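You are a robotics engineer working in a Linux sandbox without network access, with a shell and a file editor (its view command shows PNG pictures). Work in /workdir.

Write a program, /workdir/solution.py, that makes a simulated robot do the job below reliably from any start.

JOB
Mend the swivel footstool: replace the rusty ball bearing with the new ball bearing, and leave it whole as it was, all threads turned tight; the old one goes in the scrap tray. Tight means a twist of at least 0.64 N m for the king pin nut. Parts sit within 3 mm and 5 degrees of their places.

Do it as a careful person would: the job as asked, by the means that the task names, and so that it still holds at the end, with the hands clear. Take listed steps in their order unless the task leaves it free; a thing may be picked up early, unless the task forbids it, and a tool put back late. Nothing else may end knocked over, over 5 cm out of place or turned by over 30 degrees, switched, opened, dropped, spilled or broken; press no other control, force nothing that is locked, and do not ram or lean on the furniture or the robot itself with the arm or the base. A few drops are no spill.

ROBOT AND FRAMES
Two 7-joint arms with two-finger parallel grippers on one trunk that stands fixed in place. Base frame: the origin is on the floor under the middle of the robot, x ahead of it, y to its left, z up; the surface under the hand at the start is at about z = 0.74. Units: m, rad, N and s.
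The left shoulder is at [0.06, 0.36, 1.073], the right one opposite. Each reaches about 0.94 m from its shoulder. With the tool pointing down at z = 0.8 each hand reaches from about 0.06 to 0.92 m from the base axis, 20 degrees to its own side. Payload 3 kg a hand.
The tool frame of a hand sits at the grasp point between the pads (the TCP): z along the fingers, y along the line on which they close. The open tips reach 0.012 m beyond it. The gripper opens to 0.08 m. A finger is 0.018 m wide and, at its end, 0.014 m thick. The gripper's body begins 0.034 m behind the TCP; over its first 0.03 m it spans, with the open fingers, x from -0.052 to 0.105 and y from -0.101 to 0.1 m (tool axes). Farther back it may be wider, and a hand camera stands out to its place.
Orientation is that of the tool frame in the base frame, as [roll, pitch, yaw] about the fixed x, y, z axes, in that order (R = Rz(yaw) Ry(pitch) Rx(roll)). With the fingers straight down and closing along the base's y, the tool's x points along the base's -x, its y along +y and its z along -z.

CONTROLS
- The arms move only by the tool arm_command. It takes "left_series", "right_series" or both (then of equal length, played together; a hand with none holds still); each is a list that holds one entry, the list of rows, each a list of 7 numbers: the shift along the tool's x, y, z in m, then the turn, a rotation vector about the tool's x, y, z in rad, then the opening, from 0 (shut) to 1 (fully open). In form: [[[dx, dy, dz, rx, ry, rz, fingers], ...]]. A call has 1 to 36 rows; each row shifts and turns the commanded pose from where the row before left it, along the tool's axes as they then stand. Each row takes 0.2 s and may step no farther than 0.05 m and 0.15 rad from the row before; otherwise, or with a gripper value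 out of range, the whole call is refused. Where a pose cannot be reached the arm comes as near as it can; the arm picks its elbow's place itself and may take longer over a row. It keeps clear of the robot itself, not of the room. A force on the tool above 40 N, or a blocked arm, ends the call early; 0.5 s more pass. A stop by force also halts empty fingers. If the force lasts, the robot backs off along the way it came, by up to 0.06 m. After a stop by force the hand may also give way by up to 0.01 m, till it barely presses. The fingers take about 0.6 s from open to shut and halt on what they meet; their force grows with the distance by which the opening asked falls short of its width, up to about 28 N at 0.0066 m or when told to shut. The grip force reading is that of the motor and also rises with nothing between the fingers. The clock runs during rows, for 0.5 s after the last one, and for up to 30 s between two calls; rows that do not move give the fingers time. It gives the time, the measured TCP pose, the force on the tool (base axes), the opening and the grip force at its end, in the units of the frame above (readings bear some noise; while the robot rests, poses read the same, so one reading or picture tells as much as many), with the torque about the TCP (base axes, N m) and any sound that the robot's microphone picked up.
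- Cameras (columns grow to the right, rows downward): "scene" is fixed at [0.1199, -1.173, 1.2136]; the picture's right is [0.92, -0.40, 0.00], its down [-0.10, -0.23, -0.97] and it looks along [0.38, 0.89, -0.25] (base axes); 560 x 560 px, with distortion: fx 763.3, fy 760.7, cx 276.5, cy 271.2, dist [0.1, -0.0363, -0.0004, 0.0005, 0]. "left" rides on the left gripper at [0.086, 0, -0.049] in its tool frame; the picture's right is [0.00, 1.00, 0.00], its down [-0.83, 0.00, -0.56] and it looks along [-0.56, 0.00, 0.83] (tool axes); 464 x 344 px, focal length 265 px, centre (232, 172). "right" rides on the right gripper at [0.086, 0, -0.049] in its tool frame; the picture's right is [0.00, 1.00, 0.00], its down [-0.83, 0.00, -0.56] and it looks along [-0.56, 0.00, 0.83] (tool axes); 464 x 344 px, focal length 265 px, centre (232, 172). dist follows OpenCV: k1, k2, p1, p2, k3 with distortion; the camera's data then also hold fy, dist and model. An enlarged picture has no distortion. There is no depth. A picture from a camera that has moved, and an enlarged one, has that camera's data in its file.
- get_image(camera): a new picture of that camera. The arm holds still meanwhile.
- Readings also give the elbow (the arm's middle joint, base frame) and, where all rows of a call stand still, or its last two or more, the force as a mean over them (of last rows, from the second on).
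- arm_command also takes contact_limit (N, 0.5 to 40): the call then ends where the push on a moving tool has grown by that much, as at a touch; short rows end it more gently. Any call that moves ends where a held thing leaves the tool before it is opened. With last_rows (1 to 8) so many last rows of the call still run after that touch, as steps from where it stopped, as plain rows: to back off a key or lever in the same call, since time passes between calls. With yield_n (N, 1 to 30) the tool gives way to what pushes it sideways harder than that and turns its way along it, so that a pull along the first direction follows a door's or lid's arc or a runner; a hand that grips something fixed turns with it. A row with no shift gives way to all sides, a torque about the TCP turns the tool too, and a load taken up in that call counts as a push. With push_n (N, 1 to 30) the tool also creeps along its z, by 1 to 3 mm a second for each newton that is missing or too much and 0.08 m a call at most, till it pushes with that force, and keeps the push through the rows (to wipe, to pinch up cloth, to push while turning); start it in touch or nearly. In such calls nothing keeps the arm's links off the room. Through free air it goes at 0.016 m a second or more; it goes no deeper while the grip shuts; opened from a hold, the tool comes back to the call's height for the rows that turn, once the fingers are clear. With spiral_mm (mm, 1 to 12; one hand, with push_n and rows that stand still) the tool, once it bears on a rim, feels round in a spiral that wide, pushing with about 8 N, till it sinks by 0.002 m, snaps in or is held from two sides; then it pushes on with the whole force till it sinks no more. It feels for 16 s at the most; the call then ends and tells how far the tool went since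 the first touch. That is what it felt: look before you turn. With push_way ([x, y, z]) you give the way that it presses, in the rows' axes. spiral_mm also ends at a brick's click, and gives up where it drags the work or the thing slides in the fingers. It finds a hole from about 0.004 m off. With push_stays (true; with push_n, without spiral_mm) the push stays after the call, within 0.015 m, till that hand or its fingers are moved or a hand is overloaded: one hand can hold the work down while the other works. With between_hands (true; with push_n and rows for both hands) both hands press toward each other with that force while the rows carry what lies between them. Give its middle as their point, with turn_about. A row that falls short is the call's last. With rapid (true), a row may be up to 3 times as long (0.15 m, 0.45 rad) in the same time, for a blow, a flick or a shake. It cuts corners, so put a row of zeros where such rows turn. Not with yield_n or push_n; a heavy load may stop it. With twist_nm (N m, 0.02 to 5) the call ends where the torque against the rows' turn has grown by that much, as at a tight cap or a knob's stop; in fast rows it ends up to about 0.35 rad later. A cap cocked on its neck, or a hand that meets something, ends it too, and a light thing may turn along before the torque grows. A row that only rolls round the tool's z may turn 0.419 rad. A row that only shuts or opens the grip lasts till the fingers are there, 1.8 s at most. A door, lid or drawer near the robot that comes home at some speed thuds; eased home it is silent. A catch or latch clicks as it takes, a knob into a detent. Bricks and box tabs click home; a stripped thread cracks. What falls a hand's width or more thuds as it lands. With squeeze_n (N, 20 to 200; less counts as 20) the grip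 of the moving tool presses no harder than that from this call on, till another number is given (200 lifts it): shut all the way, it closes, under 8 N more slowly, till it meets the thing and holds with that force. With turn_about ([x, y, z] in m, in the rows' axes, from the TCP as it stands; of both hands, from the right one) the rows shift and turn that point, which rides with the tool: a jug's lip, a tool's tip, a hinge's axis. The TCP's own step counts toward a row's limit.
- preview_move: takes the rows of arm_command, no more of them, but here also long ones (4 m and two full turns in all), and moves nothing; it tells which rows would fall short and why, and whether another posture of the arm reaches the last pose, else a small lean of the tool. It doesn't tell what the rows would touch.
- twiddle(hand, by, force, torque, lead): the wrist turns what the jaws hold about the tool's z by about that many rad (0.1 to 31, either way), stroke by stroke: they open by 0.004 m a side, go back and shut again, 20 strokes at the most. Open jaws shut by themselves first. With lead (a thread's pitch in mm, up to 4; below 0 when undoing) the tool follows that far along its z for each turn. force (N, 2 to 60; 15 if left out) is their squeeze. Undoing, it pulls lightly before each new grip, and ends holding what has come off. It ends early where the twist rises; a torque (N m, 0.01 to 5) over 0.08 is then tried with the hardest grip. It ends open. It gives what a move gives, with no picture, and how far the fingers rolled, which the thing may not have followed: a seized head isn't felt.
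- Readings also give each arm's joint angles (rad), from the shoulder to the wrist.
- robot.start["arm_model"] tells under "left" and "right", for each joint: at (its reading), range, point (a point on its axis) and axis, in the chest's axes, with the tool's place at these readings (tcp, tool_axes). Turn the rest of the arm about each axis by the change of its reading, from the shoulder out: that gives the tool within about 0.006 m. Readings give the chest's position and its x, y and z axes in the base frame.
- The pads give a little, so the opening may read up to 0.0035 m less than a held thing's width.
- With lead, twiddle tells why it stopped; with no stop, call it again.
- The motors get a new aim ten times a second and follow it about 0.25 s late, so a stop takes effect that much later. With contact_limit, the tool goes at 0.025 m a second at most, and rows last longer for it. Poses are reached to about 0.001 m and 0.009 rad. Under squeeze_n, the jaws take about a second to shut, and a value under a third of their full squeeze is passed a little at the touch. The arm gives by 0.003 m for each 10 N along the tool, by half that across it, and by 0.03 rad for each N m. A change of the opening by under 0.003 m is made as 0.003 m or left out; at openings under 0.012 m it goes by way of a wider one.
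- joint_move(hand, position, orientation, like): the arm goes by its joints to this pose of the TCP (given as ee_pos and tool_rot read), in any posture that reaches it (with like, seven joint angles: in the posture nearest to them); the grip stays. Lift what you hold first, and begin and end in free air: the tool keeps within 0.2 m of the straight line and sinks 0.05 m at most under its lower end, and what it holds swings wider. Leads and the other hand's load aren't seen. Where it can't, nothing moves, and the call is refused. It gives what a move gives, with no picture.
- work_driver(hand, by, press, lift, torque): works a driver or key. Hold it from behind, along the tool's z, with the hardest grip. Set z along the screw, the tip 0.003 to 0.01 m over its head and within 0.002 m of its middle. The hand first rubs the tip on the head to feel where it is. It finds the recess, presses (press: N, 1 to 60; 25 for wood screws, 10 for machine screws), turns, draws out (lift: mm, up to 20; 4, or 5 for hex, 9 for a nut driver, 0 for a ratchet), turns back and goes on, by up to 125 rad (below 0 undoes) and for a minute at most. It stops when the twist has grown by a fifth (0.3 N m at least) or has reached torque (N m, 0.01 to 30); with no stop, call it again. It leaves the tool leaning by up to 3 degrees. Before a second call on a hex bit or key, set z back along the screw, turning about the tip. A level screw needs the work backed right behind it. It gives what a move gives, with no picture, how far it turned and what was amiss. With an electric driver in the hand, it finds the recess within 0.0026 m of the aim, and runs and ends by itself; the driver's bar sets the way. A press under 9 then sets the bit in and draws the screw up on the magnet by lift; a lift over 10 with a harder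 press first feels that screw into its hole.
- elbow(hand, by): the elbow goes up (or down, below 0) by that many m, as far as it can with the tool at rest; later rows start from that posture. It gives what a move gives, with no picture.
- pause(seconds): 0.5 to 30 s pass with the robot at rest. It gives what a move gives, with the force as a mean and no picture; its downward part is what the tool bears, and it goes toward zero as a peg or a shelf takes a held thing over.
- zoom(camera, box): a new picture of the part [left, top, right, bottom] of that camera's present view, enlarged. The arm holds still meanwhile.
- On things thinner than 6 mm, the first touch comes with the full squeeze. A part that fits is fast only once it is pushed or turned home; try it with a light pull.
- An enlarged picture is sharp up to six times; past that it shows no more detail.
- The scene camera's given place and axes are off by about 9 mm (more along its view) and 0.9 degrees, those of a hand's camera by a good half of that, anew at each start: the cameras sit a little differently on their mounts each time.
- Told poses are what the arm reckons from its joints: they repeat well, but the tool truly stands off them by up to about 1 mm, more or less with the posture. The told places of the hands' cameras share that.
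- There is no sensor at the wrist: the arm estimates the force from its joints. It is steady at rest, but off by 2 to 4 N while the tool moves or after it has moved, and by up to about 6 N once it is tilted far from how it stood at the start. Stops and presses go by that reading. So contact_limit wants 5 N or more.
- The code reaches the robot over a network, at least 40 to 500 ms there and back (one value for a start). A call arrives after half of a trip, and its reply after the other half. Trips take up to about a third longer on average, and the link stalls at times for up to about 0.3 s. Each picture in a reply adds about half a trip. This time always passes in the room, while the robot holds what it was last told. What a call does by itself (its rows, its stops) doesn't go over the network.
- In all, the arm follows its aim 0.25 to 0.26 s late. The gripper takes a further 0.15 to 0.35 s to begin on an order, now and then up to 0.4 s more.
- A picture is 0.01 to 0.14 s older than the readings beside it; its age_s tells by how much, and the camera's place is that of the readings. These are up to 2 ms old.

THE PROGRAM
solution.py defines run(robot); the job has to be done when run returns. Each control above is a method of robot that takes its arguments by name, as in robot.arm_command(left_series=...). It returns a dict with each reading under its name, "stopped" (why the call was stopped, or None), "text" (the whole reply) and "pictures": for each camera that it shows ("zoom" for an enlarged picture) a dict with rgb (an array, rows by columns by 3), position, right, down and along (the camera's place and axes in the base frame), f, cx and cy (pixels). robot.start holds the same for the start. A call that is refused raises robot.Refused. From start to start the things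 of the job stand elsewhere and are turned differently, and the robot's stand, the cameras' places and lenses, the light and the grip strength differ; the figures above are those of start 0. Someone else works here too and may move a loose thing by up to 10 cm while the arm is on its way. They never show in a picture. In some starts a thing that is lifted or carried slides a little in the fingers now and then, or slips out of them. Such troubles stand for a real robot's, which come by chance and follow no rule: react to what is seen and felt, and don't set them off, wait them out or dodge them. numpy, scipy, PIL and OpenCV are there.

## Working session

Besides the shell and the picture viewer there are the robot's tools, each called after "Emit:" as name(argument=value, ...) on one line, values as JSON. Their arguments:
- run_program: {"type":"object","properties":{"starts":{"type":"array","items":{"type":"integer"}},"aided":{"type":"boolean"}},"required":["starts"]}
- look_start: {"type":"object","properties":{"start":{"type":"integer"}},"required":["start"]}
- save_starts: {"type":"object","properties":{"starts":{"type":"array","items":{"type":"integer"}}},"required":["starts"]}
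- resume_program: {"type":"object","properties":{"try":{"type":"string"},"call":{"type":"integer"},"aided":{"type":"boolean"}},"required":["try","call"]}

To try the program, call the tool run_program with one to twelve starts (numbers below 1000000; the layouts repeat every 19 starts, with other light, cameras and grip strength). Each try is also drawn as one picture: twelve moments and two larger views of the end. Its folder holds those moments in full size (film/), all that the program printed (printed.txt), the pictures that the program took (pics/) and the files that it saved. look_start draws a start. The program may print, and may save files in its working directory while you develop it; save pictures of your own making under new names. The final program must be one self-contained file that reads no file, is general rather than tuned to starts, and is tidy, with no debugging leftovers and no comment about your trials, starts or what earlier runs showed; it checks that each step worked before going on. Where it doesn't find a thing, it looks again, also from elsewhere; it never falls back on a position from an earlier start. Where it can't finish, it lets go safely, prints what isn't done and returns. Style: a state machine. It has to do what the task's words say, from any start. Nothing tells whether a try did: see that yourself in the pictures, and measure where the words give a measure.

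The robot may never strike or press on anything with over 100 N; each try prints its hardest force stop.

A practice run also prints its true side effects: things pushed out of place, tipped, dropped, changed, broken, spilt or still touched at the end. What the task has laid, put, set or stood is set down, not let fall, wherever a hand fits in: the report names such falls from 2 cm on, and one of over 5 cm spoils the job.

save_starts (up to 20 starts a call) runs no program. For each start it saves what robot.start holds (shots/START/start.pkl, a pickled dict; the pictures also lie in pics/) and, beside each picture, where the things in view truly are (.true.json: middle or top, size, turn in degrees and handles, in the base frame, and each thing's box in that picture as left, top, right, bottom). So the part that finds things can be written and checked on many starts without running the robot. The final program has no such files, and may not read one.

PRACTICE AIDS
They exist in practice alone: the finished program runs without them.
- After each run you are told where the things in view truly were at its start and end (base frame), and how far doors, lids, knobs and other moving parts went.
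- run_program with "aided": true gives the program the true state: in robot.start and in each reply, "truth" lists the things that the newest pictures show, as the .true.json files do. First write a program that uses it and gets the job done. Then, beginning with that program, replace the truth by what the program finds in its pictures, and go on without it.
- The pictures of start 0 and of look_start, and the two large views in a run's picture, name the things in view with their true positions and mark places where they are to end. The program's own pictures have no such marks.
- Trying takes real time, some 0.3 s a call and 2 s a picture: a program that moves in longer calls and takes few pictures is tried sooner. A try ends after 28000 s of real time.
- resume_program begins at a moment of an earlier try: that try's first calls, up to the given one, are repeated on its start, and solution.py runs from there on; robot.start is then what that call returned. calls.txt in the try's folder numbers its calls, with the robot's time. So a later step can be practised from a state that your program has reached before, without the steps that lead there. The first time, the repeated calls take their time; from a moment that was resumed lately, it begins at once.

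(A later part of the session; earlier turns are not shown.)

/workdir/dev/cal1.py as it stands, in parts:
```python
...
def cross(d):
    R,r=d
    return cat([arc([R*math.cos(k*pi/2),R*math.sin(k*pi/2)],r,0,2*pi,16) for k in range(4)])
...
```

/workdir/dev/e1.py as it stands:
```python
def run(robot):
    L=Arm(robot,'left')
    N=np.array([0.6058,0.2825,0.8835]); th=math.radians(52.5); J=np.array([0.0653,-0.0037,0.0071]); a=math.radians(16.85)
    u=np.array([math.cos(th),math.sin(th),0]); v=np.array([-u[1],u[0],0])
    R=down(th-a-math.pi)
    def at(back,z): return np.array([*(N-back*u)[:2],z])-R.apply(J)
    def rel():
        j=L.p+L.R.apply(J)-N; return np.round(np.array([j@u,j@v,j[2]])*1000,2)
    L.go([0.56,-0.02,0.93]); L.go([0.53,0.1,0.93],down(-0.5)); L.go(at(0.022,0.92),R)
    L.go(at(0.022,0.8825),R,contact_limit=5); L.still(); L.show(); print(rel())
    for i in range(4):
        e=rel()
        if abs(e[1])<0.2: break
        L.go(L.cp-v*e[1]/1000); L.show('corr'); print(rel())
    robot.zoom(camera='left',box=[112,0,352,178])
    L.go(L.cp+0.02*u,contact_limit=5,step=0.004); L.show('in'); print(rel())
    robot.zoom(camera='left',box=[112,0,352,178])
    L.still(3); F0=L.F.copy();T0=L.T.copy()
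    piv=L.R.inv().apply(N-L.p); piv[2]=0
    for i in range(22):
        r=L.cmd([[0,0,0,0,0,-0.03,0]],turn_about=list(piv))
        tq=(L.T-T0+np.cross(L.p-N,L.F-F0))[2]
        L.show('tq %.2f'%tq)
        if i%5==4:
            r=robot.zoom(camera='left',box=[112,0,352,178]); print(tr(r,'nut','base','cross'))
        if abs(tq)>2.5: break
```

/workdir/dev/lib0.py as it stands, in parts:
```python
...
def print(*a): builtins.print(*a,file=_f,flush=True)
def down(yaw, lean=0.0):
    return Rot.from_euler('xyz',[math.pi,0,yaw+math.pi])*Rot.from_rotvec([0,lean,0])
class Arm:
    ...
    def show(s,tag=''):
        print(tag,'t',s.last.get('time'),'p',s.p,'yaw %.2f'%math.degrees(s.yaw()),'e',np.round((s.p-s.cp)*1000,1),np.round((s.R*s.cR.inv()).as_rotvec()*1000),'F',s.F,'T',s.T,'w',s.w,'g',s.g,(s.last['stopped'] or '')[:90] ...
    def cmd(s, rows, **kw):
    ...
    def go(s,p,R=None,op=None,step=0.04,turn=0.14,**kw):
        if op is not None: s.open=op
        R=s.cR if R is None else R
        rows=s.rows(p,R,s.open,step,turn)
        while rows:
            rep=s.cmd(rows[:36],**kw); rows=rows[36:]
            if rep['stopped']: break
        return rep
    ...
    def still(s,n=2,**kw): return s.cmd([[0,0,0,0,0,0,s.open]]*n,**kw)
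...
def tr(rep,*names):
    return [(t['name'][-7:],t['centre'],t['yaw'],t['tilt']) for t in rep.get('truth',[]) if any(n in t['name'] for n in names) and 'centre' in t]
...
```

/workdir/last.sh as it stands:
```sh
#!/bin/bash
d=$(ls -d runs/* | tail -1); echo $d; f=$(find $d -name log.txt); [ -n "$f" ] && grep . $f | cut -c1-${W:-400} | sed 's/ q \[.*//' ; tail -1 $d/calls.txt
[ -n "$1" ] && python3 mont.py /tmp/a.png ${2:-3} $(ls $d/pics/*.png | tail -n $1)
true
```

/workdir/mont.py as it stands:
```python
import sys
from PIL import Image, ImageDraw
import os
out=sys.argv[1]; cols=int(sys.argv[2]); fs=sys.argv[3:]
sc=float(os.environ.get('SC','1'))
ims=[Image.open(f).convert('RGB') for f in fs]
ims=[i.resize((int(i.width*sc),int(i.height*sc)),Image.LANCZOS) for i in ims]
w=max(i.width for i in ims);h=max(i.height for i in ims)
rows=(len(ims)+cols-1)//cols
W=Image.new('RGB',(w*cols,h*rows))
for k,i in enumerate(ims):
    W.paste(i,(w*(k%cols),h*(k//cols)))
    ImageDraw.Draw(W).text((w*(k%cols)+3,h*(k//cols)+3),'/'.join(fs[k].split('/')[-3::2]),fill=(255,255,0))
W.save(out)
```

```bash
cd /workdir; ./last.sh 6 3 | cut -c1-180 | sed 's/ p \[[^]]*\]//'
```

```text
runs/012_start3
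 t 145.5 yaw -144.07 e [-1.5 -0.8  0.8] [ 5. -0.  5.] F [ 0.   0.9 -0.7] T [-0.09 -0.06  0.12] w 0.0184 g 29.1 
[-23.43   1.04   0.01]
corr t 146.6 yaw -144.07 e [-0.9 -0.7  0.8] [ 5. -0.  5.] F [ 0.  -0.2 -0.7] T [-0.06 -0.04  0.09] w 0.0184 g 28.9 
[-23.06  -0.44   0.01]
corr t 147.7 yaw -144.07 e [-0.6 -0.2  0.5] [ 5. -0.  5.] F [-0.9 -1.5 -0.3] T [ 0.09 -0.13  0.07] w 0.0184 g 29.5 
[-22.42   0.05  -0.29]
in t 149.9 yaw -144.19 e [0. 0. 0.] [0. 0. 0.] F [ 0.  -0.3 -1.7] T [-0.07 -0.17 -0.05] w 0.018 g 28.7 stopped in row 4 (left hand): the force on the tool 
[-17.04   0.28   0.14]
tq -0.14 t 153.1 yaw -142.53 e [ 0.2  0.  -0.1] [-1.  5. -1.] F [-1.2  0.8 -1.2] T [-0.24 -0.17 -0.04] w 0.018 g 29.3 
tq -0.08 t 154.2 yaw -140.81 e [-0.2 -0.2 -0.7] [-0.  4. -1.] F [-1.2  0.9 -1.6] T [-0.23 -0.15  0.02] w 0.018 g 29.3 
tq -0.01 t 155.2 yaw -138.97 e [-0.3 -0.4 -0.5] [1. 3. 1.] F [-1.4  0.4 -2. ] T [-0.15 -0.15  0.08] w 0.018 g 29.2 
tq -0.08 t 156.3 yaw -137.31 e [ 0.  -0.3 -0.3] [-1.  2.  0.] F [-2.1  0.5 -2.1] T [-0.17 -0.19  0.06] w 0.018 g 29.0 
tq -0.05 t 157.4 yaw -135.60 e [ 0.1 -0.2  0. ] [ 0. 11.  0.] F [-0.9  0.7 -1.5] T [-0.23 -0.13  0.02] w 0.018 g 29.2 
[('ol base', [0.607, 0.282, 0.812], -8.0, 0), ('t cross', [0.607, 0.282, 0.871], -8.0, 0), ('pin nut', [0.607, 0.282, 0.88], -8.0, 0)]
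tq -0.10 t 159.2 yaw -133.88 e [ 0.  -0.5 -0.2] [-1.  7.  0.] F [-0.4 -0.5 -1.6] T [-0.17 -0.16 -0.12] w 0.018 g 29.3 
tq -0.09 t 160.3 yaw -132.27 e [ 0.4 -0.4 -0.2] [-1.  5. -2.] F [-0.5 -0.6 -1.3] T [-0.1  -0.21 -0.11] w 0.0184 g 28.7 
tq -0.09 t 161.5 yaw -130.32 e [ 0.1 -1.  -0.3] [1. 5. 2.] F [ 0.  -0.7 -1.4] T [-0.23 -0.12 -0.14] w 0.0184 g 28.7 
tq -0.09 t 162.6 yaw -128.78 e [ 0.2 -0.5 -0.7] [ 1.  4. -1.] F [-0.1 -1.3 -0.3] T [-0.18 -0.15 -0.16] w 0.0184 g 29.4 
tq -0.08 t 163.7 yaw -126.89 e [ 0.5 -0.7 -0. ] [-1.  5.  2.] F [-1.5 -1.  -0.8] T [-0.25 -0.09 -0.04] w 0.0184 g 28.7 
[('ol base', [0.607, 0.282, 0.812], -8.0, 0), ('t cross', [0.607, 0.282, 0.871], -8.0, 0), ('pin nut', [0.607, 0.282, 0.88], -8.0, 0)]
tq -0.06 t 165.4 yaw -125.28 e [ 0.4 -1.  -0.5] [-0.  3.  0.] F [-1.7 -1.8 -1.8] T [-0.23 -0.14 -0.03] w 0.0184 g 28.9 
tq -0.09 t 166.4 yaw -123.51 e [ 0.3 -1.   0.1] [-1.  3.  1.] F [-1.4 -2.  -1.6] T [-0.24 -0.11 -0.08] w 0.0184 g 29.2 
tq -0.13 t 167.5 yaw -121.73 e [ 0.5 -0.3 -0.4] [ 1. -0.  2.] F [-1.   0.7 -1. ] T [-0.25 -0.27 -0.05] w 0.0184 g 29.1 
tq -0.05 t 168.6 yaw -120.30 e [-0.2 -0.2 -0.4] [ 1.  4. -3.] F [ 0.5  1.  -0.2] T [-0.24 -0.17 -0.08] w 0.0184 g 28.9 
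tq -0.11 t 169.8 yaw -118.18 e [ 0.2 -0.2 -0.1] [-7.  3.  4.] F [-1.5  0.1 -1.8] T [-0.15 -0.21 -0.02] w 0.0184 g 29.3 
[('ol base', [0.607, 0.282, 0.812], -8.0, 0), ('t cross', [0.607, 0.282, 0.871], -8.0, 0), ('pin nut', [0.607, 0.282, 0.88], -8.0, 0)]
tq -0.08 t 171.5 yaw -116.52 e [ 0.4  0.3 -0.1] [-3.  2.  3.] F [-0.2  1.3 -0.2] T [-0.25 -0.21 -0.05] w 0.0184 g 28.9 
tq -0.07 t 172.6 yaw -114.68 e [ 0.4 -0.4  0.1] [-2.  2.  5.] F [-1.5  0.1 -1.1] T [-0.09 -0.23  0.03] w 0.0184 g 29.1 
tq -0.03 t 173.7 yaw -113.19 e [0.2 0.  0.3] [-2.  2.  1.] F [-1.6 -0.5 -1.4] T [-0.04 -0.26  0.06] w 0.0184 g 29.1 
tq -0.08 t 174.7 yaw -111.30 e [ 0.2  0.  -0.7] [-1.  2.  4.] F [-1.7  0.9 -1.6] T [-0.28 -0.29  0.05] w 0.0184 g 28.6 
tq -0.08 t 175.8 yaw -109.70 e [-0.1 -0.  -0.5] [0. 4. 2.] F [-1.8  0.  -1.6] T [-0.19 -0.26  0.04] w 0.0184 g 29.6 
[('ol base', [0.607, 0.282, 0.812], -8.0, 0), ('t cross', [0.607, 0.282, 0.871], -8.0, 0), ('pin nut', [0.607, 0.282, 0.88], -8.0, 0)]
tq -0.08 t 177.4 yaw -108.09 e [-0.3 -0.2 -0.8] [-1.  2.  0.] F [-2.4 -0.1 -0.3] T [-0.19 -0.26  0.09] w 0.018 g 29.4 
tq -0.04 t 178.5 yaw -106.20 e [ 0.   0.1 -1. ] [2. 3. 3.] F [-2.   1.5 -1.8] T [-0.29 -0.28  0.12] w 0.018 g 29.0 
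122 178.5 s arm_command
```

View /tmp/a.png

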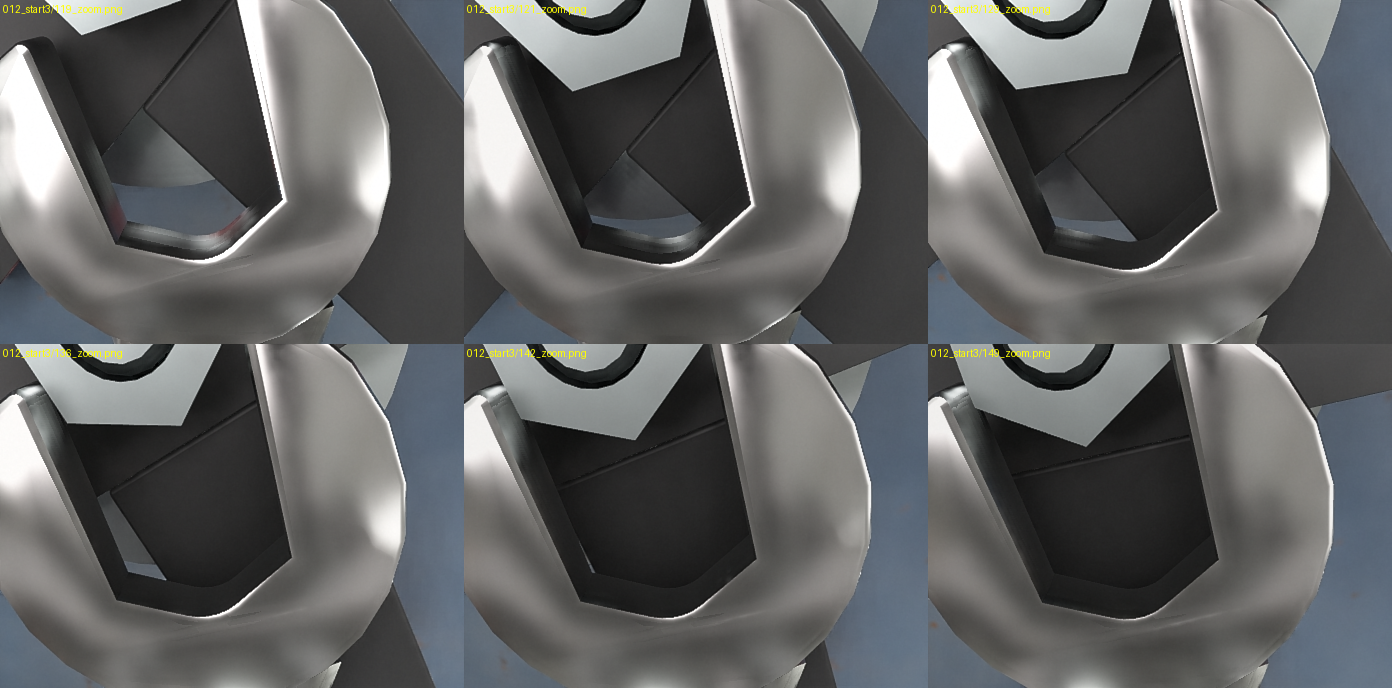

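```bash
cd /workdir; sed -i 's/radians(52.5)/radians(82.5)/' dev/e1.py; cat dev/lib0.py dev/e1.py > solution.py
```

```text
(no output)
```

Emit:
resume_program(try="011_start3", call=85, aided=true)

```text
start 3: the program ran to its end; ended at 178 s after 36 calls; force stops 0; side effects: swivel spanner is still touched; picture: runs/013_start3/film.png
truly, at the start (base frame, m): footstool base middle [0.606, 0.281, 0.812], turned -8.0 degrees; new ball bearing middle [0.717, 0.013, 0.745], turned -103.0 degrees; seat cross middle [0.606, 0.281, 0.871], turned -8.0 degrees; round wooden seat middle [0.606, 0.281, 0.886], turned -8.0 degrees; swivel scrap top [0.711, -0.14, 0.744], turned -92.0 degrees; spanner middle [0.587, -0.025, 0.745], turned -109.0 degrees; scrap tray middle [0.711, -0.14, 0.752], turned -92.0 degrees
truly, at the end (base frame, m): footstool base middle [0.627, 0.283, 0.812], turned 8.0 degrees; new ball bearing middle [0.717, 0.013, 0.745], turned -103.0 degrees; bearing ring middle [0.627, 0.283, 0.862], turned 7.0 degrees; seat cross middle [0.627, 0.283, 0.871], turned 5.0 degrees; round wooden seat middle [0.687, 0.581, 0.763], turned -8.0 degrees; king pin nut middle [0.627, 0.283, 0.88], turned 9.0 degrees; swivel scrap top [0.711, -0.14, 0.744], turned -92.0 degrees; spanner middle [0.622, 0.19, 0.881], turned 86.0 degrees; leaflet middle [0.9, -0.04, 0.873], turned -90.0 degrees; scrap tray middle [0.711, -0.14, 0.752], turned -92.0 degrees
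```

```bash
cd /workdir; SC=0.7 ./last.sh 6 3 | cut -c1-180 | sed 's/ p \[[^]]*\]//; s/ g 2.*//'
```

```text
runs/013_start3
 t 144.9 yaw -114.22 e [-1.1 -0.1  0. ] [5. 4. 2.] F [-0.3 -0.6  0.8] T [ 0.07 -0.1   0.11] w 0.0184
[-22.15   1.23  -0.78]
corr t 146.1 yaw -114.22 e [-1.2 -1.   0.7] [5. 4. 2.] F [-1.  -0.6 -0.5] T [-0.02 -0.15  0.06] w 0.0184
[-23.09  -0.01  -0.08]
in t 148.8 yaw -113.99 e [-1.2 -0.9  0.2] [4. 2. 6.] F [ 2.4 -2.7 -0.4] T [-0.07 -0.13 -0.06] w 0.018
[-2.97  0.25 -0.59]
tq -0.10 t 152.0 yaw -112.39 e [-1.3 -0.8  0.2] [3. 3. 4.] F [ 0.3 -1.6 -1. ] T [-0.1  -0.18 -0.03] w 0.018
tq -0.58 t 153.1 yaw -111.02 e [-1.6 -0.7  0.3] [ 2.  6. -2.] F [-4.8 -0.3 -1.2] T [-0.34 -0.25 -0.15] w 0.0184
tq -0.89 t 154.2 yaw -109.41 e [-3.2  0.1 -0.1] [ 6.  5. -4.] F [-7.  -0.3  1.4] T [-0.11 -0.13 -0.32] w 0.0184
tq -1.01 t 155.3 yaw -107.69 e [-3.  -0.2 -0.2] [ 5.  8. -4.] F [-7.3  1.6 -0.7] T [-0.13 -0.2  -0.38] w 0.0187
tq -1.02 t 156.4 yaw -106.09 e [-2.8 -0.4 -0.2] [ 5.  7. -6.] F [-6.9  1.4 -1.7] T [-0.28 -0.24 -0.43] w 0.0187
[('ol base', [0.609, 0.28, 0.812], -6.0, 0), ('t cross', [0.608, 0.281, 0.871], -6.0, 0), ('pin nut', [0.609, 0.28, 0.88], -5.0, 0)]
tq -1.00 t 158.1 yaw -104.48 e [-2.6 -0.7 -0.5] [ 6.  4. -8.] F [-8.1 -1.2 -1.3] T [-0.09 -0.28 -0.36] w 0.0191
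tq -0.99 t 159.2 yaw -102.99 e [-2.7 -0.6 -0.4] [  7.   7. -12.] F [-6.1 -1.5 -0.9] T [-0.11 -0.17 -0.49] w 0.0191
tq -1.00 t 160.3 yaw -101.33 e [-2.7 -0.4 -0.3] [  4.   8. -13.] F [-5.2  0.5 -3.2] T [-0.15 -0.39 -0.55] w 0.0194
tq -0.93 t 161.4 yaw -99.67 e [-2.1 -0.3  0.1] [  4.   7. -14.] F [-5.2 -1.1 -1.5] T [-0.17 -0.22 -0.49] w 0.0198
tq -1.10 t 162.6 yaw -98.01 e [-2.3 -0.3  0.1] [  5.   6. -15.] F [-5.3 -0.1 -1.7] T [-0.19 -0.18 -0.66] w 0.0202
[('ol base', [0.614, 0.28, 0.812], -2.0, 0), ('t cross', [0.614, 0.281, 0.871], -3.0, 0), ('pin nut', [0.614, 0.28, 0.88], -1.0, 0)]
tq -1.03 t 164.4 yaw -96.18 e [-2.1 -0.5 -0.2] [  4.   6. -13.] F [-3.7 -0.5 -1.3] T [-0.11 -0.01 -0.7 ] w 0.0202
tq -1.07 t 165.4 yaw -94.63 e [-2.8 -0.5  0.1] [  6.   8. -16.] F [-5.5 -0.9 -1.3] T [-0.14 -0.11 -0.62] w 0.0209
tq -1.06 t 166.5 yaw -92.62 e [-2.7 -0.9 -0.2] [  7.   3. -11.] F [-6.5 -2.2 -0.6] T [-0.14 -0.09 -0.54] w 0.0212
tq -1.07 t 167.6 yaw -91.08 e [-2.2 -0.9 -0.3] [  6.   4. -14.] F [-5.7 -1.  -1.8] T [-0.26 -0.23 -0.61] w 0.0212
tq -1.04 t 168.7 yaw -89.47 e [-1.9 -0.8  0.2] [  5.   7. -16.] F [-4.4 -0.2 -1.6] T [-0.29 -0.23 -0.68] w 0.0216
[('ol base', [0.62, 0.281, 0.812], 2.0, 0), ('t cross', [0.62, 0.281, 0.871], 0.0, 0), ('pin nut', [0.62, 0.281, 0.88], 3.0, 0)]
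tq -1.14 t 170.6 yaw -87.92 e [-2.3 -1.  -0.3] [  7.   8. -19.] F [-5.7 -2.4 -1.6] T [-0.21 -0.23 -0.68] w 0.022
tq -0.98 t 171.7 yaw -86.20 e [-1.9 -0.9  0. ] [  4.   7. -19.] F [-3.9 -1.6 -1.3] T [-0.35 -0.18 -0.66] w 0.0223
tq -1.15 t 172.8 yaw -84.60 e [-2.  -1.  -0.1] [  6.   7. -21.] F [-6.2 -2.6 -0.5] T [-0.14 -0.29 -0.66] w 0.0227
tq -0.99 t 173.8 yaw -82.37 e [-1.2 -1.   0. ] [  4.   2. -12.] F [-3.2 -2.  -1.7] T [-0.22 -0.27 -0.72] w 0.023
tq -1.08 t 174.9 yaw -81.11 e [-1.9 -1.   0.4] [ -0.   2. -20.] F [-4.  -2.7 -1.1] T [-0.2  -0.2  -0.75] w 0.023
[('ol base', [0.625, 0.282, 0.812], 6.0, 0), ('t cross', [0.625, 0.283, 0.871], 3.0, 0), ('pin nut', [0.626, 0.282, 0.88], 7.0, 0)]
tq -1.00 t 176.6 yaw -79.10 e [-1.1 -1.   0.2] [ -1.   4. -15.] F [-4.1 -2.8 -2.1] T [-0.18 -0.2  -0.66] w 0.0238
tq -1.21 t 177.7 yaw -77.73 e [-1.6 -1.2  0.6] [ -1.   4. -21.] F [-5.2 -3.4 -0.6] T [-0.1  -0.24 -0.79] w 0.0238
121 177.7 s arm_command
```

View /tmp/a.png

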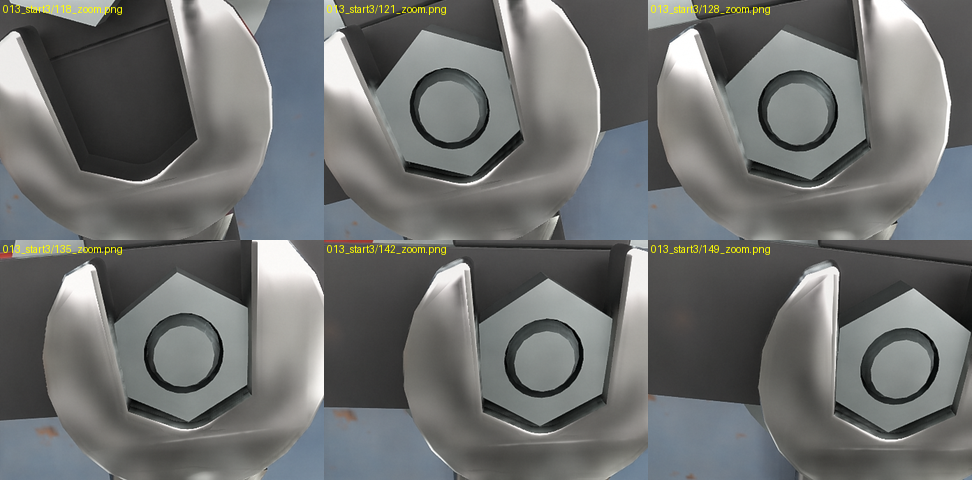

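```bash
cd /workdir; cat > dev/e1.py <<'EOF'
def run(robot):
    L=Arm(robot,'left'); H=Arm(robot,'right')
    N=np.array([0.6058,0.2825,0.8835]); th=math.radians(262.5); J=np.array([0.0653,-0.0037,0.0071]); a=math.radians(16.85)
    u=np.array([math.cos(th),math.sin(th),0]); v=np.array([-u[1],u[0],0])
    R=down(th-a-math.pi)
    def at(back,z): return np.array([*(N-back*u)[:2],z])-R.apply(J)
    def rel():
        j=L.p+L.R.apply(J)-N; return np.round(np.array([j@u,j@v,j[2]])*1000,2)
    L.go([0.56,-0.02,0.95]); L.go(at(0.022,0.94),R)
    f=math.radians(172); P=np.array([0.606+0.115*math.cos(f),0.281+0.115*math.sin(f),0.785]); d=P-[0.06,-0.36,0]; az=math.atan2(d[1],d[0])
    RH=down(az,-0.5); back=np.array([math.cos(az),math.sin(az),0])
    H.go(P-0.12*back+[0,0,0.12],RH,op=0); H.show('R'); print(H.last['right_joint angles'])
    robot.get_image(camera='right')
    H.go(P+[0,0,0.015]); H.show('R')
    H.go(P-[0,0,0.015],contact_limit=6); H.show('R touch')
    for i in range(4): H.go(H.cp-[0,0,0.002]); H.show('R press')
    L.go(at(0.022,0.8825),R,contact_limit=5); L.still(); L.show(); print(rel())
    for i in range(4):
        e=rel()
        if abs(e[1])<0.2: break
        L.go(L.cp-v*e[1]/1000); print(rel())
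    L.go(L.cp+0.02*u,contact_limit=8,step=0.004); L.show('in'); print(rel())
    robot.zoom(camera='left',box=[112,0,352,178])
    L.still(3); F0=L.F.copy();T0=L.T.copy()
    piv=L.R.inv().apply(N-L.p); piv[2]=0
    for i in range(20):
        r=L.cmd([[0,0,0,0,0,-0.04,0]],turn_about=list(piv))
        tq=(L.T-T0+np.cross(L.p-N,L.F-F0))[2]
        L.show('tq %.2f'%tq+str(r['right_contact_force']))
        if i%5==4:
            r=robot.zoom(camera='left',box=[112,0,352,178]); print(tr(r,'nut','base','cross'))
        if abs(tq)>3: break
    robot.get_image(camera='scene')
EOF
cat dev/lib0.py dev/e1.py > solution.py
```

```text
(no output)
```

Emit:
resume_program(try="011_start3", call=85, aided=true)

```text
start 3: the program ran to its end; ended at 187 s after 41 calls; force stops 1, the hardest at 40 N; side effects: swivel foot is still touched; swivel spanner is still touched; picture: runs/014_start3/film.png
truly, at the start (base frame, m): footstool base middle [0.606, 0.281, 0.812], turned -8.0 degrees; new ball bearing middle [0.717, 0.013, 0.745], turned -103.0 degrees; seat cross middle [0.606, 0.281, 0.871], turned -8.0 degrees; round wooden seat middle [0.606, 0.281, 0.886], turned -8.0 degrees; swivel scrap top [0.711, -0.14, 0.744], turned -92.0 degrees; spanner middle [0.587, -0.025, 0.745], turned -109.0 degrees; scrap tray middle [0.711, -0.14, 0.752], turned -92.0 degrees
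truly, at the end (base frame, m): footstool base middle [0.607, 0.282, 0.812], turned -8.0 degrees; new ball bearing middle [0.717, 0.013, 0.745], turned -103.0 degrees; bearing ring middle [0.607, 0.282, 0.862], turned -6.0 degrees; seat cross middle [0.607, 0.282, 0.871], turned 7.0 degrees; round wooden seat middle [0.687, 0.581, 0.763], turned -8.0 degrees; king pin nut middle [0.607, 0.282, 0.88], turned -8.0 degrees; spanner middle [0.569, 0.367, 0.876], turned -67.0 degrees
```

```bash
cd /workdir; SC=0.7 ./last.sh 7 4 | cut -c1-190 | sed '/^tq/s/ p \[[^]]*\]//; s/ g 2.*//; s/ t [0-9.]*//'
```

```text
runs/014_start3
R p [0.4267 0.1964 0.9051] yaw 56.37 e [ 0.5 -0.3  0.1] [-3.  0. -5.] F [-0.3 -0.8  0. ] T [ 0.16 -0.1   0.05] w 0.0
[0.909, 0.45, 0.059, 2.112, -0.173, 0.084, 0.141]
R p [0.4921 0.2961 0.8004] yaw 56.88 e [-0.  -0.9  0.4] [ 0. -2.  4.] F [-0.9 -0.5  0.1] T [ 0.21 -0.12 -0.01] w 0.0
R touch p [0.4921 0.2964 0.7825] yaw 56.77 e [0. 0. 0.] [0. 0. 0.] F [ 0.5 -1.2  0.1] T [0.27 0.08 0.12] w 0.0
R press p [0.4923 0.2967 0.7824] yaw 56.83 e [0.2 0.3 1.9] [ 3. -2.  1.] F [-0.5 -2.3  3.6] T [0.21 0.06 0.14] w 0.0
R press p [0.4929 0.2966 0.7822] yaw 56.77 e [0. 0. 0.] [0. 0. 0.] F [ 1.5 -1.   0.3] T [0.16 0.09 0.16] w 0.0101 g 0.0 stopped in row 1 (right hand): the force on the tool passed it
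R press p [0.4925 0.2969 0.7822] yaw 56.77 e [-0.4  0.3  2. ] [ 2. -1.  0.] F [ 0.3 -2.2  3.8] T [0.28 0.15 0.13] w 0.0 g 0.1 
R press p [0.4926 0.2971 0.7822] yaw 56.77 e [-0.3  0.5  4. ] [ 2. -1.  0.] F [-0.7 -3.5  7.1] T [0.26 0.17 0.15] w 0.0 g 0.1 
 p [0.6308 0.3646 0.8912] yaw 66.10 e [-1.4 -0.7  1.6] [10. -0.  8.] F [-0.3 -0.3 -0.4] T [-0.01 -0.08  0.16] w 0.018
[-21.05  -0.83  -0.  ]
[-21.36   0.04  -0.4 ]
in p [0.6295 0.3452 0.8908] yaw 65.98 e [-0.9 -0.2  1.2] [10. -0.  6.] F [ 0.2  1.9 -0.9] T [-0.22 -0.1   0.03] w 0.018
[-1.67  0.29 -0.4 ]
tq -0.06[0.2, -3.0, 6.5] yaw 68.33 e [-0.4 -0.4  1. ] [10. -0.  7.] F [ 0.4  0.2 -1. ] T [-0.08 -0.14  0.04] w 0.018
tq -0.06[-0.4, -3.1, 6.9] yaw 70.62 e [-0.5 -0.4  1.6] [10.  0.  7.] F [ 0.8 -0.4  0.9] T [ 0.1  -0.16  0.07] w 0.018
tq -0.07[-0.3, -2.9, 6.7] yaw 72.80 e [-0.8 -0.5  1.7] [12.  0.  5.] F [ 0.8 -0.5 -1.6] T [ 0.05 -0.05  0.06] w 0.018
tq -0.14[-0.2, -2.9, 6.8] yaw 75.09 e [-0.7 -0.3  1.5] [11.  3.  5.] F [ 1.5 -0.3 -1.2] T [0.02 0.02 0.03] w 0.018
tq -0.11[-0.2, -3.3, 6.7] yaw 77.50 e [-0.3 -0.1  1.9] [11.  3.  7.] F [ 1.4  0.4 -0.6] T [-0.06 -0.03  0.04] w 0.018
[('ol base', [0.607, 0.282, 0.812], -8.0, 0), ('t cross', [0.608, 0.282, 0.871], 3.0, 0), ('pin nut', [0.607, 0.282, 0.88], -8.0, 0)]
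tq -0.08[0.3, -2.9, 6.5] yaw 79.91 e [-0.9 -0.7  1.9] [10.  2.  9.] F [ 1.1 -0.2 -0.9] T [-0.04 -0.03  0.05] w 0.018
tq -0.15[-0.1, -3.0, 6.5] yaw 81.91 e [-0.2 -0.5  1.8] [11.  2.  4.] F [ 1.7  0.2 -0.5] T [0.02 0.04 0.02] w 0.018
tq -0.10[-0.4, -3.3, 6.9] yaw 84.32 e [-0.5 -0.2  2.1] [12.  2.  6.] F [0.8 0.1 0.1] T [0.   0.05 0.  ] w 0.018
tq -0.08[-0.2, -3.0, 6.7] yaw 86.72 e [-0.5 -0.7  2.4] [12.  3.  8.] F [ 0.7  0.4 -1. ] T [0.01 0.01 0.01] w 0.018
tq -0.08[-0.3, -3.1, 6.9] yaw 88.67 e [ 0.3 -1.   2.2] [12.  3.  2.] F [ 0.6  0.  -1.7] T [0.1  0.07 0.  ] w 0.018
[('ol base', [0.607, 0.282, 0.812], -8.0, 0), ('t cross', [0.607, 0.282, 0.871], 7.0, 0), ('pin nut', [0.607, 0.282, 0.88], -8.0, 0)]
tq -0.06[-0.3, -3.0, 6.6] yaw 91.08 e [-0.2 -0.8  2.1] [12.  3.  4.] F [ 0.7  0.5 -0.6] T [0.04 0.09 0.02] w 0.018
tq -0.10[-0.4, -3.1, 6.9] yaw 93.36 e [-0.6 -1.1  2.1] [14. -5.  4.] F [ 1.3  0.  -1. ] T [0.1  0.05 0.02] w 0.018
tq -0.11[-0.3, -3.2, 6.6] yaw 95.61 e [-0.5 -1.   1.9] [9. 4. 3.] F [ 1.2 -0.5  0.5] T [ 0.09  0.03 -0.01] w 0.018
tq -0.04[-0.2, -3.1, 6.7] yaw 98.01 e [ 0.  -0.7  2.1] [8. 5. 5.] F [ 1.   0.1 -0.7] T [0.06 0.1  0.05] w 0.018
tq -0.01[-0.1, -2.9, 6.6] yaw 100.30 e [-0.7 -0.6  2. ] [10. -4.  5.] F [ 0.8  0.5 -0.8] T [0.02 0.07 0.07] w 0.018
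[('ol base', [0.607, 0.282, 0.812], -8.0, 0), ('t cross', [0.607, 0.282, 0.871], 7.0, 0), ('pin nut', [0.607, 0.282, 0.88], -8.0, 0)]
tq 0.00[-0.2, -3.0, 6.7] yaw 102.70 e [-0.6 -0.   1.8] [11. -3.  7.] F [ 1.3  0.  -1.4] T [0.03 0.13 0.1 ] w 0.018
tq 0.03[0.0, -3.0, 6.6] yaw 104.88 e [-0.2 -0.3  1.7] [ 9. -3.  5.] F [ 0.3 -0.6 -0.2] T [0.04 0.05 0.05] w 0.018
tq -0.06[-0.3, -2.7, 6.7] yaw 107.12 e [-0.8 -1.3  1.1] [10. -3.  4.] F [ 1.1  0.8 -1.8] T [-0.13  0.1   0.03] w 0.018
tq -0.01[0.0, -2.7, 6.6] yaw 109.41 e [-1.  -0.8  0.7] [10. -2.  4.] F [ 0.7 -0.1 -2. ] T [-0.05  0.11  0.03] w 0.018
tq -0.01[0.0, -2.7, 6.5] yaw 111.82 e [-0.5 -0.7  1. ] [ 9. -3.  6.] F [ 0.1  1.3 -1.2] T [-0.19  0.01  0.03] w 0.018
[('ol base', [0.607, 0.282, 0.812], -8.0, 0), ('t cross', [0.607, 0.282, 0.871], 7.0, 0), ('pin nut', [0.607, 0.282, 0.88], -8.0, 0)]
126 186.6 s get_image
```

View /tmp/a.png

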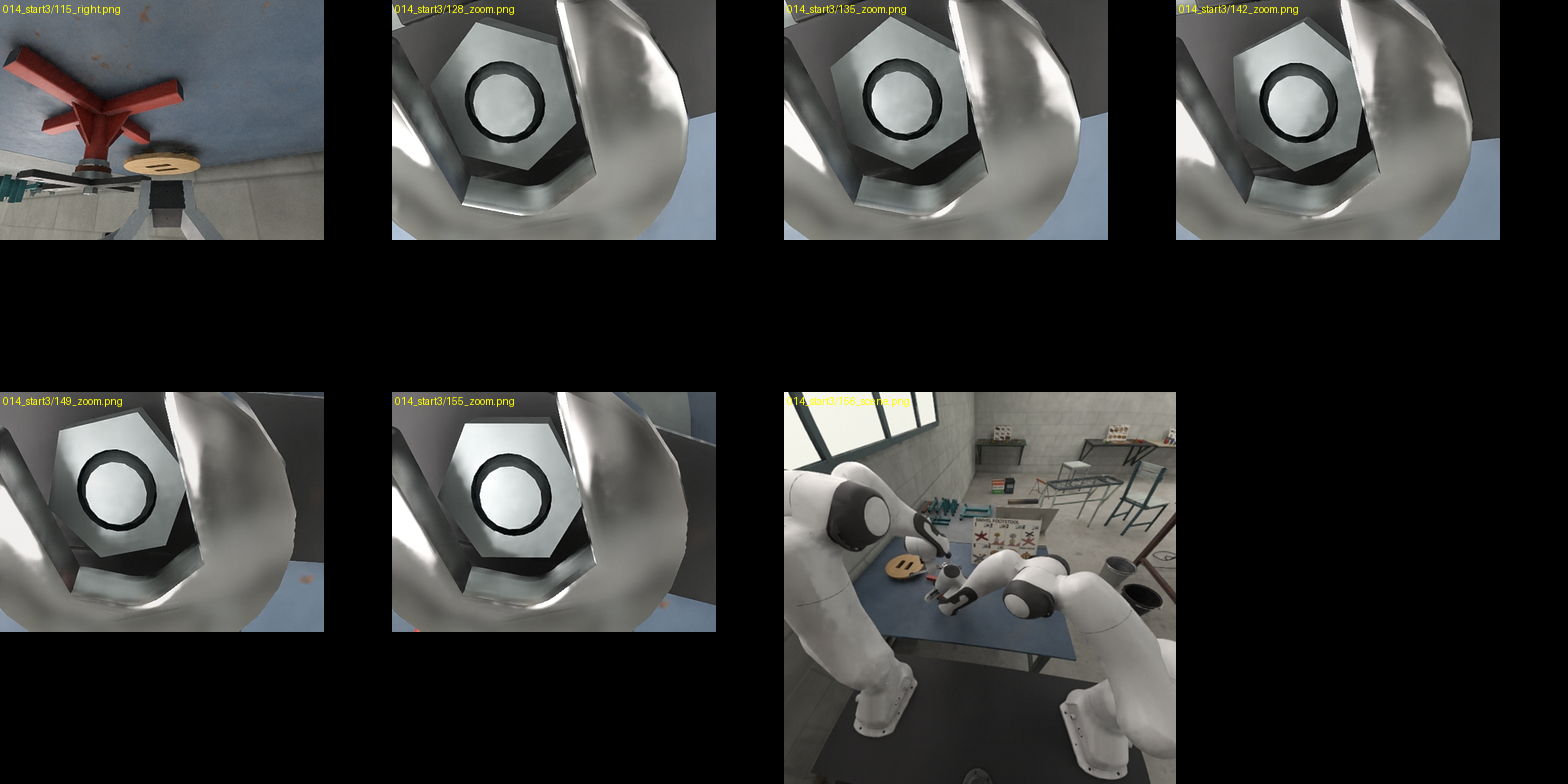

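```bash
cd /workdir; ls; ls runs; cat dev/lib0.py; cat dev/e1.py; cat last.sh; nproc; free -g
```

```text
dev
last.sh
mont.py
pics
runs
shots
solution.py
start0
002_start0
003_start0
004_start0
005_start0
006_start0
007_start0
008_start0
009_start0
009_start18
009_start3
010_start3
011_start3
012_start3
013_start3
014_start3
import numpy as np, math
from scipy.spatial.transform import Rotation as Rot
np.set_printoptions(precision=4, suppress=True, linewidth=200)
_f=open('log.txt','w')
import builtins
def print(*a): builtins.print(*a,file=_f,flush=True)
def down(yaw, lean=0.0):
    return Rot.from_euler('xyz',[math.pi,0,yaw+math.pi])*Rot.from_rotvec([0,lean,0])
class Arm:
    def __init__(s, robot, hand):
        s.r=robot; s.h=hand; s.read(robot.start); s.open=min(1,s.w/0.08) if s.g<5 else 0; s.sync()
    def sync(s): s.cp=s.p.copy(); s.cR=s.R
    def read(s, rep):
        s.last=rep
        s.p=np.array(rep[s.h+'_ee_pos']); s.R=Rot.from_euler('xyz',rep[s.h+'_tool_rot'])
        s.F=np.array(rep[s.h+'_contact_force']); s.T=np.array(rep[s.h+'_ft_torque']); s.w=rep[s.h+'_gripper_width']; s.g=rep[s.h+'_grip_force']
        return rep
    def yaw(s):
        y=s.R.apply([0,1,0]); return (math.atan2(y[1],y[0])+math.pi/2)%(2*math.pi)-math.pi
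    def show(s,tag=''):
        print(tag,'t',s.last.get('time'),'p',s.p,'yaw %.2f'%math.degrees(s.yaw()),'e',np.round((s.p-s.cp)*1000,1),np.round((s.R*s.cR.inv()).as_rotvec()*1000),'F',s.F,'T',s.T,'w',s.w,'g',s.g,(s.last['stopped'] or '')[:90])
    def cmd(s, rows, **kw):
        rep=s.read(s.r.arm_command(**{s.h+'_series':[[list(map(float,r)) for r in rows]]},**kw))
        piv=np.array(kw.get('turn_about',[0,0,0]),float)
        for r in rows:
            q=s.cp+s.cR.apply(piv+r[:3]); s.cR=s.cR*Rot.from_rotvec(r[3:6]); s.cp=q-s.cR.apply(piv)
        s.open=rows[-1][6]
        if np.linalg.norm(s.p-s.cp)>0.008 and not rep['stopped']: print('SHORT',tail(rep)); s.sync()
        if rep['stopped'] or 'push_n' in kw or 'yield_n' in kw: s.sync()
        return rep
    def rows(s,p,R,op,step=0.04,turn=0.14):
        p0=s.cp; R0=s.cR
        d=np.array(p)-p0; rv=(R0.inv()*R).as_rotvec()
        n=max(1,math.ceil(np.linalg.norm(d)/step),math.ceil(np.linalg.norm(rv)/turn))
        out=[]
        for i in range(n):
            Ri=R0*Rot.from_rotvec(rv*i/n)
            out.append([*Ri.inv().apply(d/n),*(rv/n),op])
        return out
    def go(s,p,R=None,op=None,step=0.04,turn=0.14,**kw):
        if op is not None: s.open=op
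        R=s.cR if R is None else R
        rows=s.rows(p,R,s.open,step,turn)
        while rows:
            rep=s.cmd(rows[:36],**kw); rows=rows[36:]
            if rep['stopped']: break
        return rep
    def grip(s,op,**kw):
        s.open=op
        return s.cmd([[0,0,0,0,0,0,op]]*2,**kw)
    def still(s,n=2,**kw): return s.cmd([[0,0,0,0,0,0,s.open]]*n,**kw)
def truth(rep,name):
    for t in rep.get('truth',[]):
        if t['name']==name: return t
def tr(rep,*names):
    return [(t['name'][-7:],t['centre'],t['yaw'],t['tilt']) for t in rep.get('truth',[]) if any(n in t['name'] for n in names) and 'centre' in t]
def tail(r):
    return ' | '.join(l for l in r['text'].split('\n') if not l.startswith(('left_','right_','chest','time','left joints allow','right joints allow')))
def pix(p,X):
    d=np.asarray(X,float)-p['position']; z=d@p['along']
    return np.array([p['cx']+p['f']*(d@p['right'])/z,p['cy']+p['f']*(d@p['down'])/z]),z
def zoom_at(robot,A,X,half):
    cam={'position':A.p+A.R.apply([0.086,0,-0.049]),'right':A.R.apply([0,1,0]),'down':A.R.apply([-0.826,0,-0.5635]),'along':A.R.apply([-0.5635,0,0.826]),'f':264.6,'cx':232,'cy':172}
    (u,v),z=pix(cam,X); w=max(half/z*264.6,39); h=w*344/464
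    u=min(max(u,w),464-w); v=min(max(v,h),344-h)
    return robot.zoom(camera=A.h,box=[int(u-w),int(v-h),int(u+w),int(v+h)])
def run(robot):
    L=Arm(robot,'left'); H=Arm(robot,'right')
    N=np.array([0.6058,0.2825,0.8835]); th=math.radians(262.5); J=np.array([0.0653,-0.0037,0.0071]); a=math.radians(16.85)
    u=np.array([math.cos(th),math.sin(th),0]); v=np.array([-u[1],u[0],0])
    R=down(th-a-math.pi)
    def at(back,z): return np.array([*(N-back*u)[:2],z])-R.apply(J)
    def rel():
        j=L.p+L.R.apply(J)-N; return np.round(np.array([j@u,j@v,j[2]])*1000,2)
    L.go([0.56,-0.02,0.95]); L.go(at(0.022,0.94),R)
    f=math.radians(172); P=np.array([0.606+0.115*math.cos(f),0.281+0.115*math.sin(f),0.785]); d=P-[0.06,-0.36,0]; az=math.atan2(d[1],d[0])
    RH=down(az,-0.5); back=np.array([math.cos(az),math.sin(az),0])
    H.go(P-0.12*back+[0,0,0.12],RH,op=0); H.show('R'); print(H.last['right_joint angles'])
    robot.get_image(camera='right')
    H.go(P+[0,0,0.015]); H.show('R')
    H.go(P-[0,0,0.015],contact_limit=6); H.show('R touch')
    for i in range(4): H.go(H.cp-[0,0,0.002]); H.show('R press')
    L.go(at(0.022,0.8825),R,contact_limit=5); L.still(); L.show(); print(rel())
    for i in range(4):
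        e=rel()
        if abs(e[1])<0.2: break
        L.go(L.cp-v*e[1]/1000); print(rel())
    L.go(L.cp+0.02*u,contact_limit=8,step=0.004); L.show('in'); print(rel())
    robot.zoom(camera='left',box=[112,0,352,178])
    L.still(3); F0=L.F.copy();T0=L.T.copy()
    piv=L.R.inv().apply(N-L.p); piv[2]=0
    for i in range(20):
        r=L.cmd([[0,0,0,0,0,-0.04,0]],turn_about=list(piv))
        tq=(L.T-T0+np.cross(L.p-N,L.F-F0))[2]
        L.show('tq %.2f'%tq+str(r['right_contact_force']))
        if i%5==4:
            r=robot.zoom(camera='left',box=[112,0,352,178]); print(tr(r,'nut','base','cross'))
        if abs(tq)>3: break
    robot.get_image(camera='scene')
#!/bin/bash
d=$(ls -d runs/* | tail -1); echo $d; f=$(find $d -name log.txt); [ -n "$f" ] && grep . $f | cut -c1-${W:-400} | sed 's/ q \[.*//' ; tail -1 $d/calls.txt
[ -n "$1" ] && python3 mont.py /tmp/a.png ${2:-3} $(ls $d/pics/*.png | tail -n $1)
true
2
               total        used        free      shared  buff/cache   available
Mem:               3           0           3           0           0           3
Swap:              0           0           0
```

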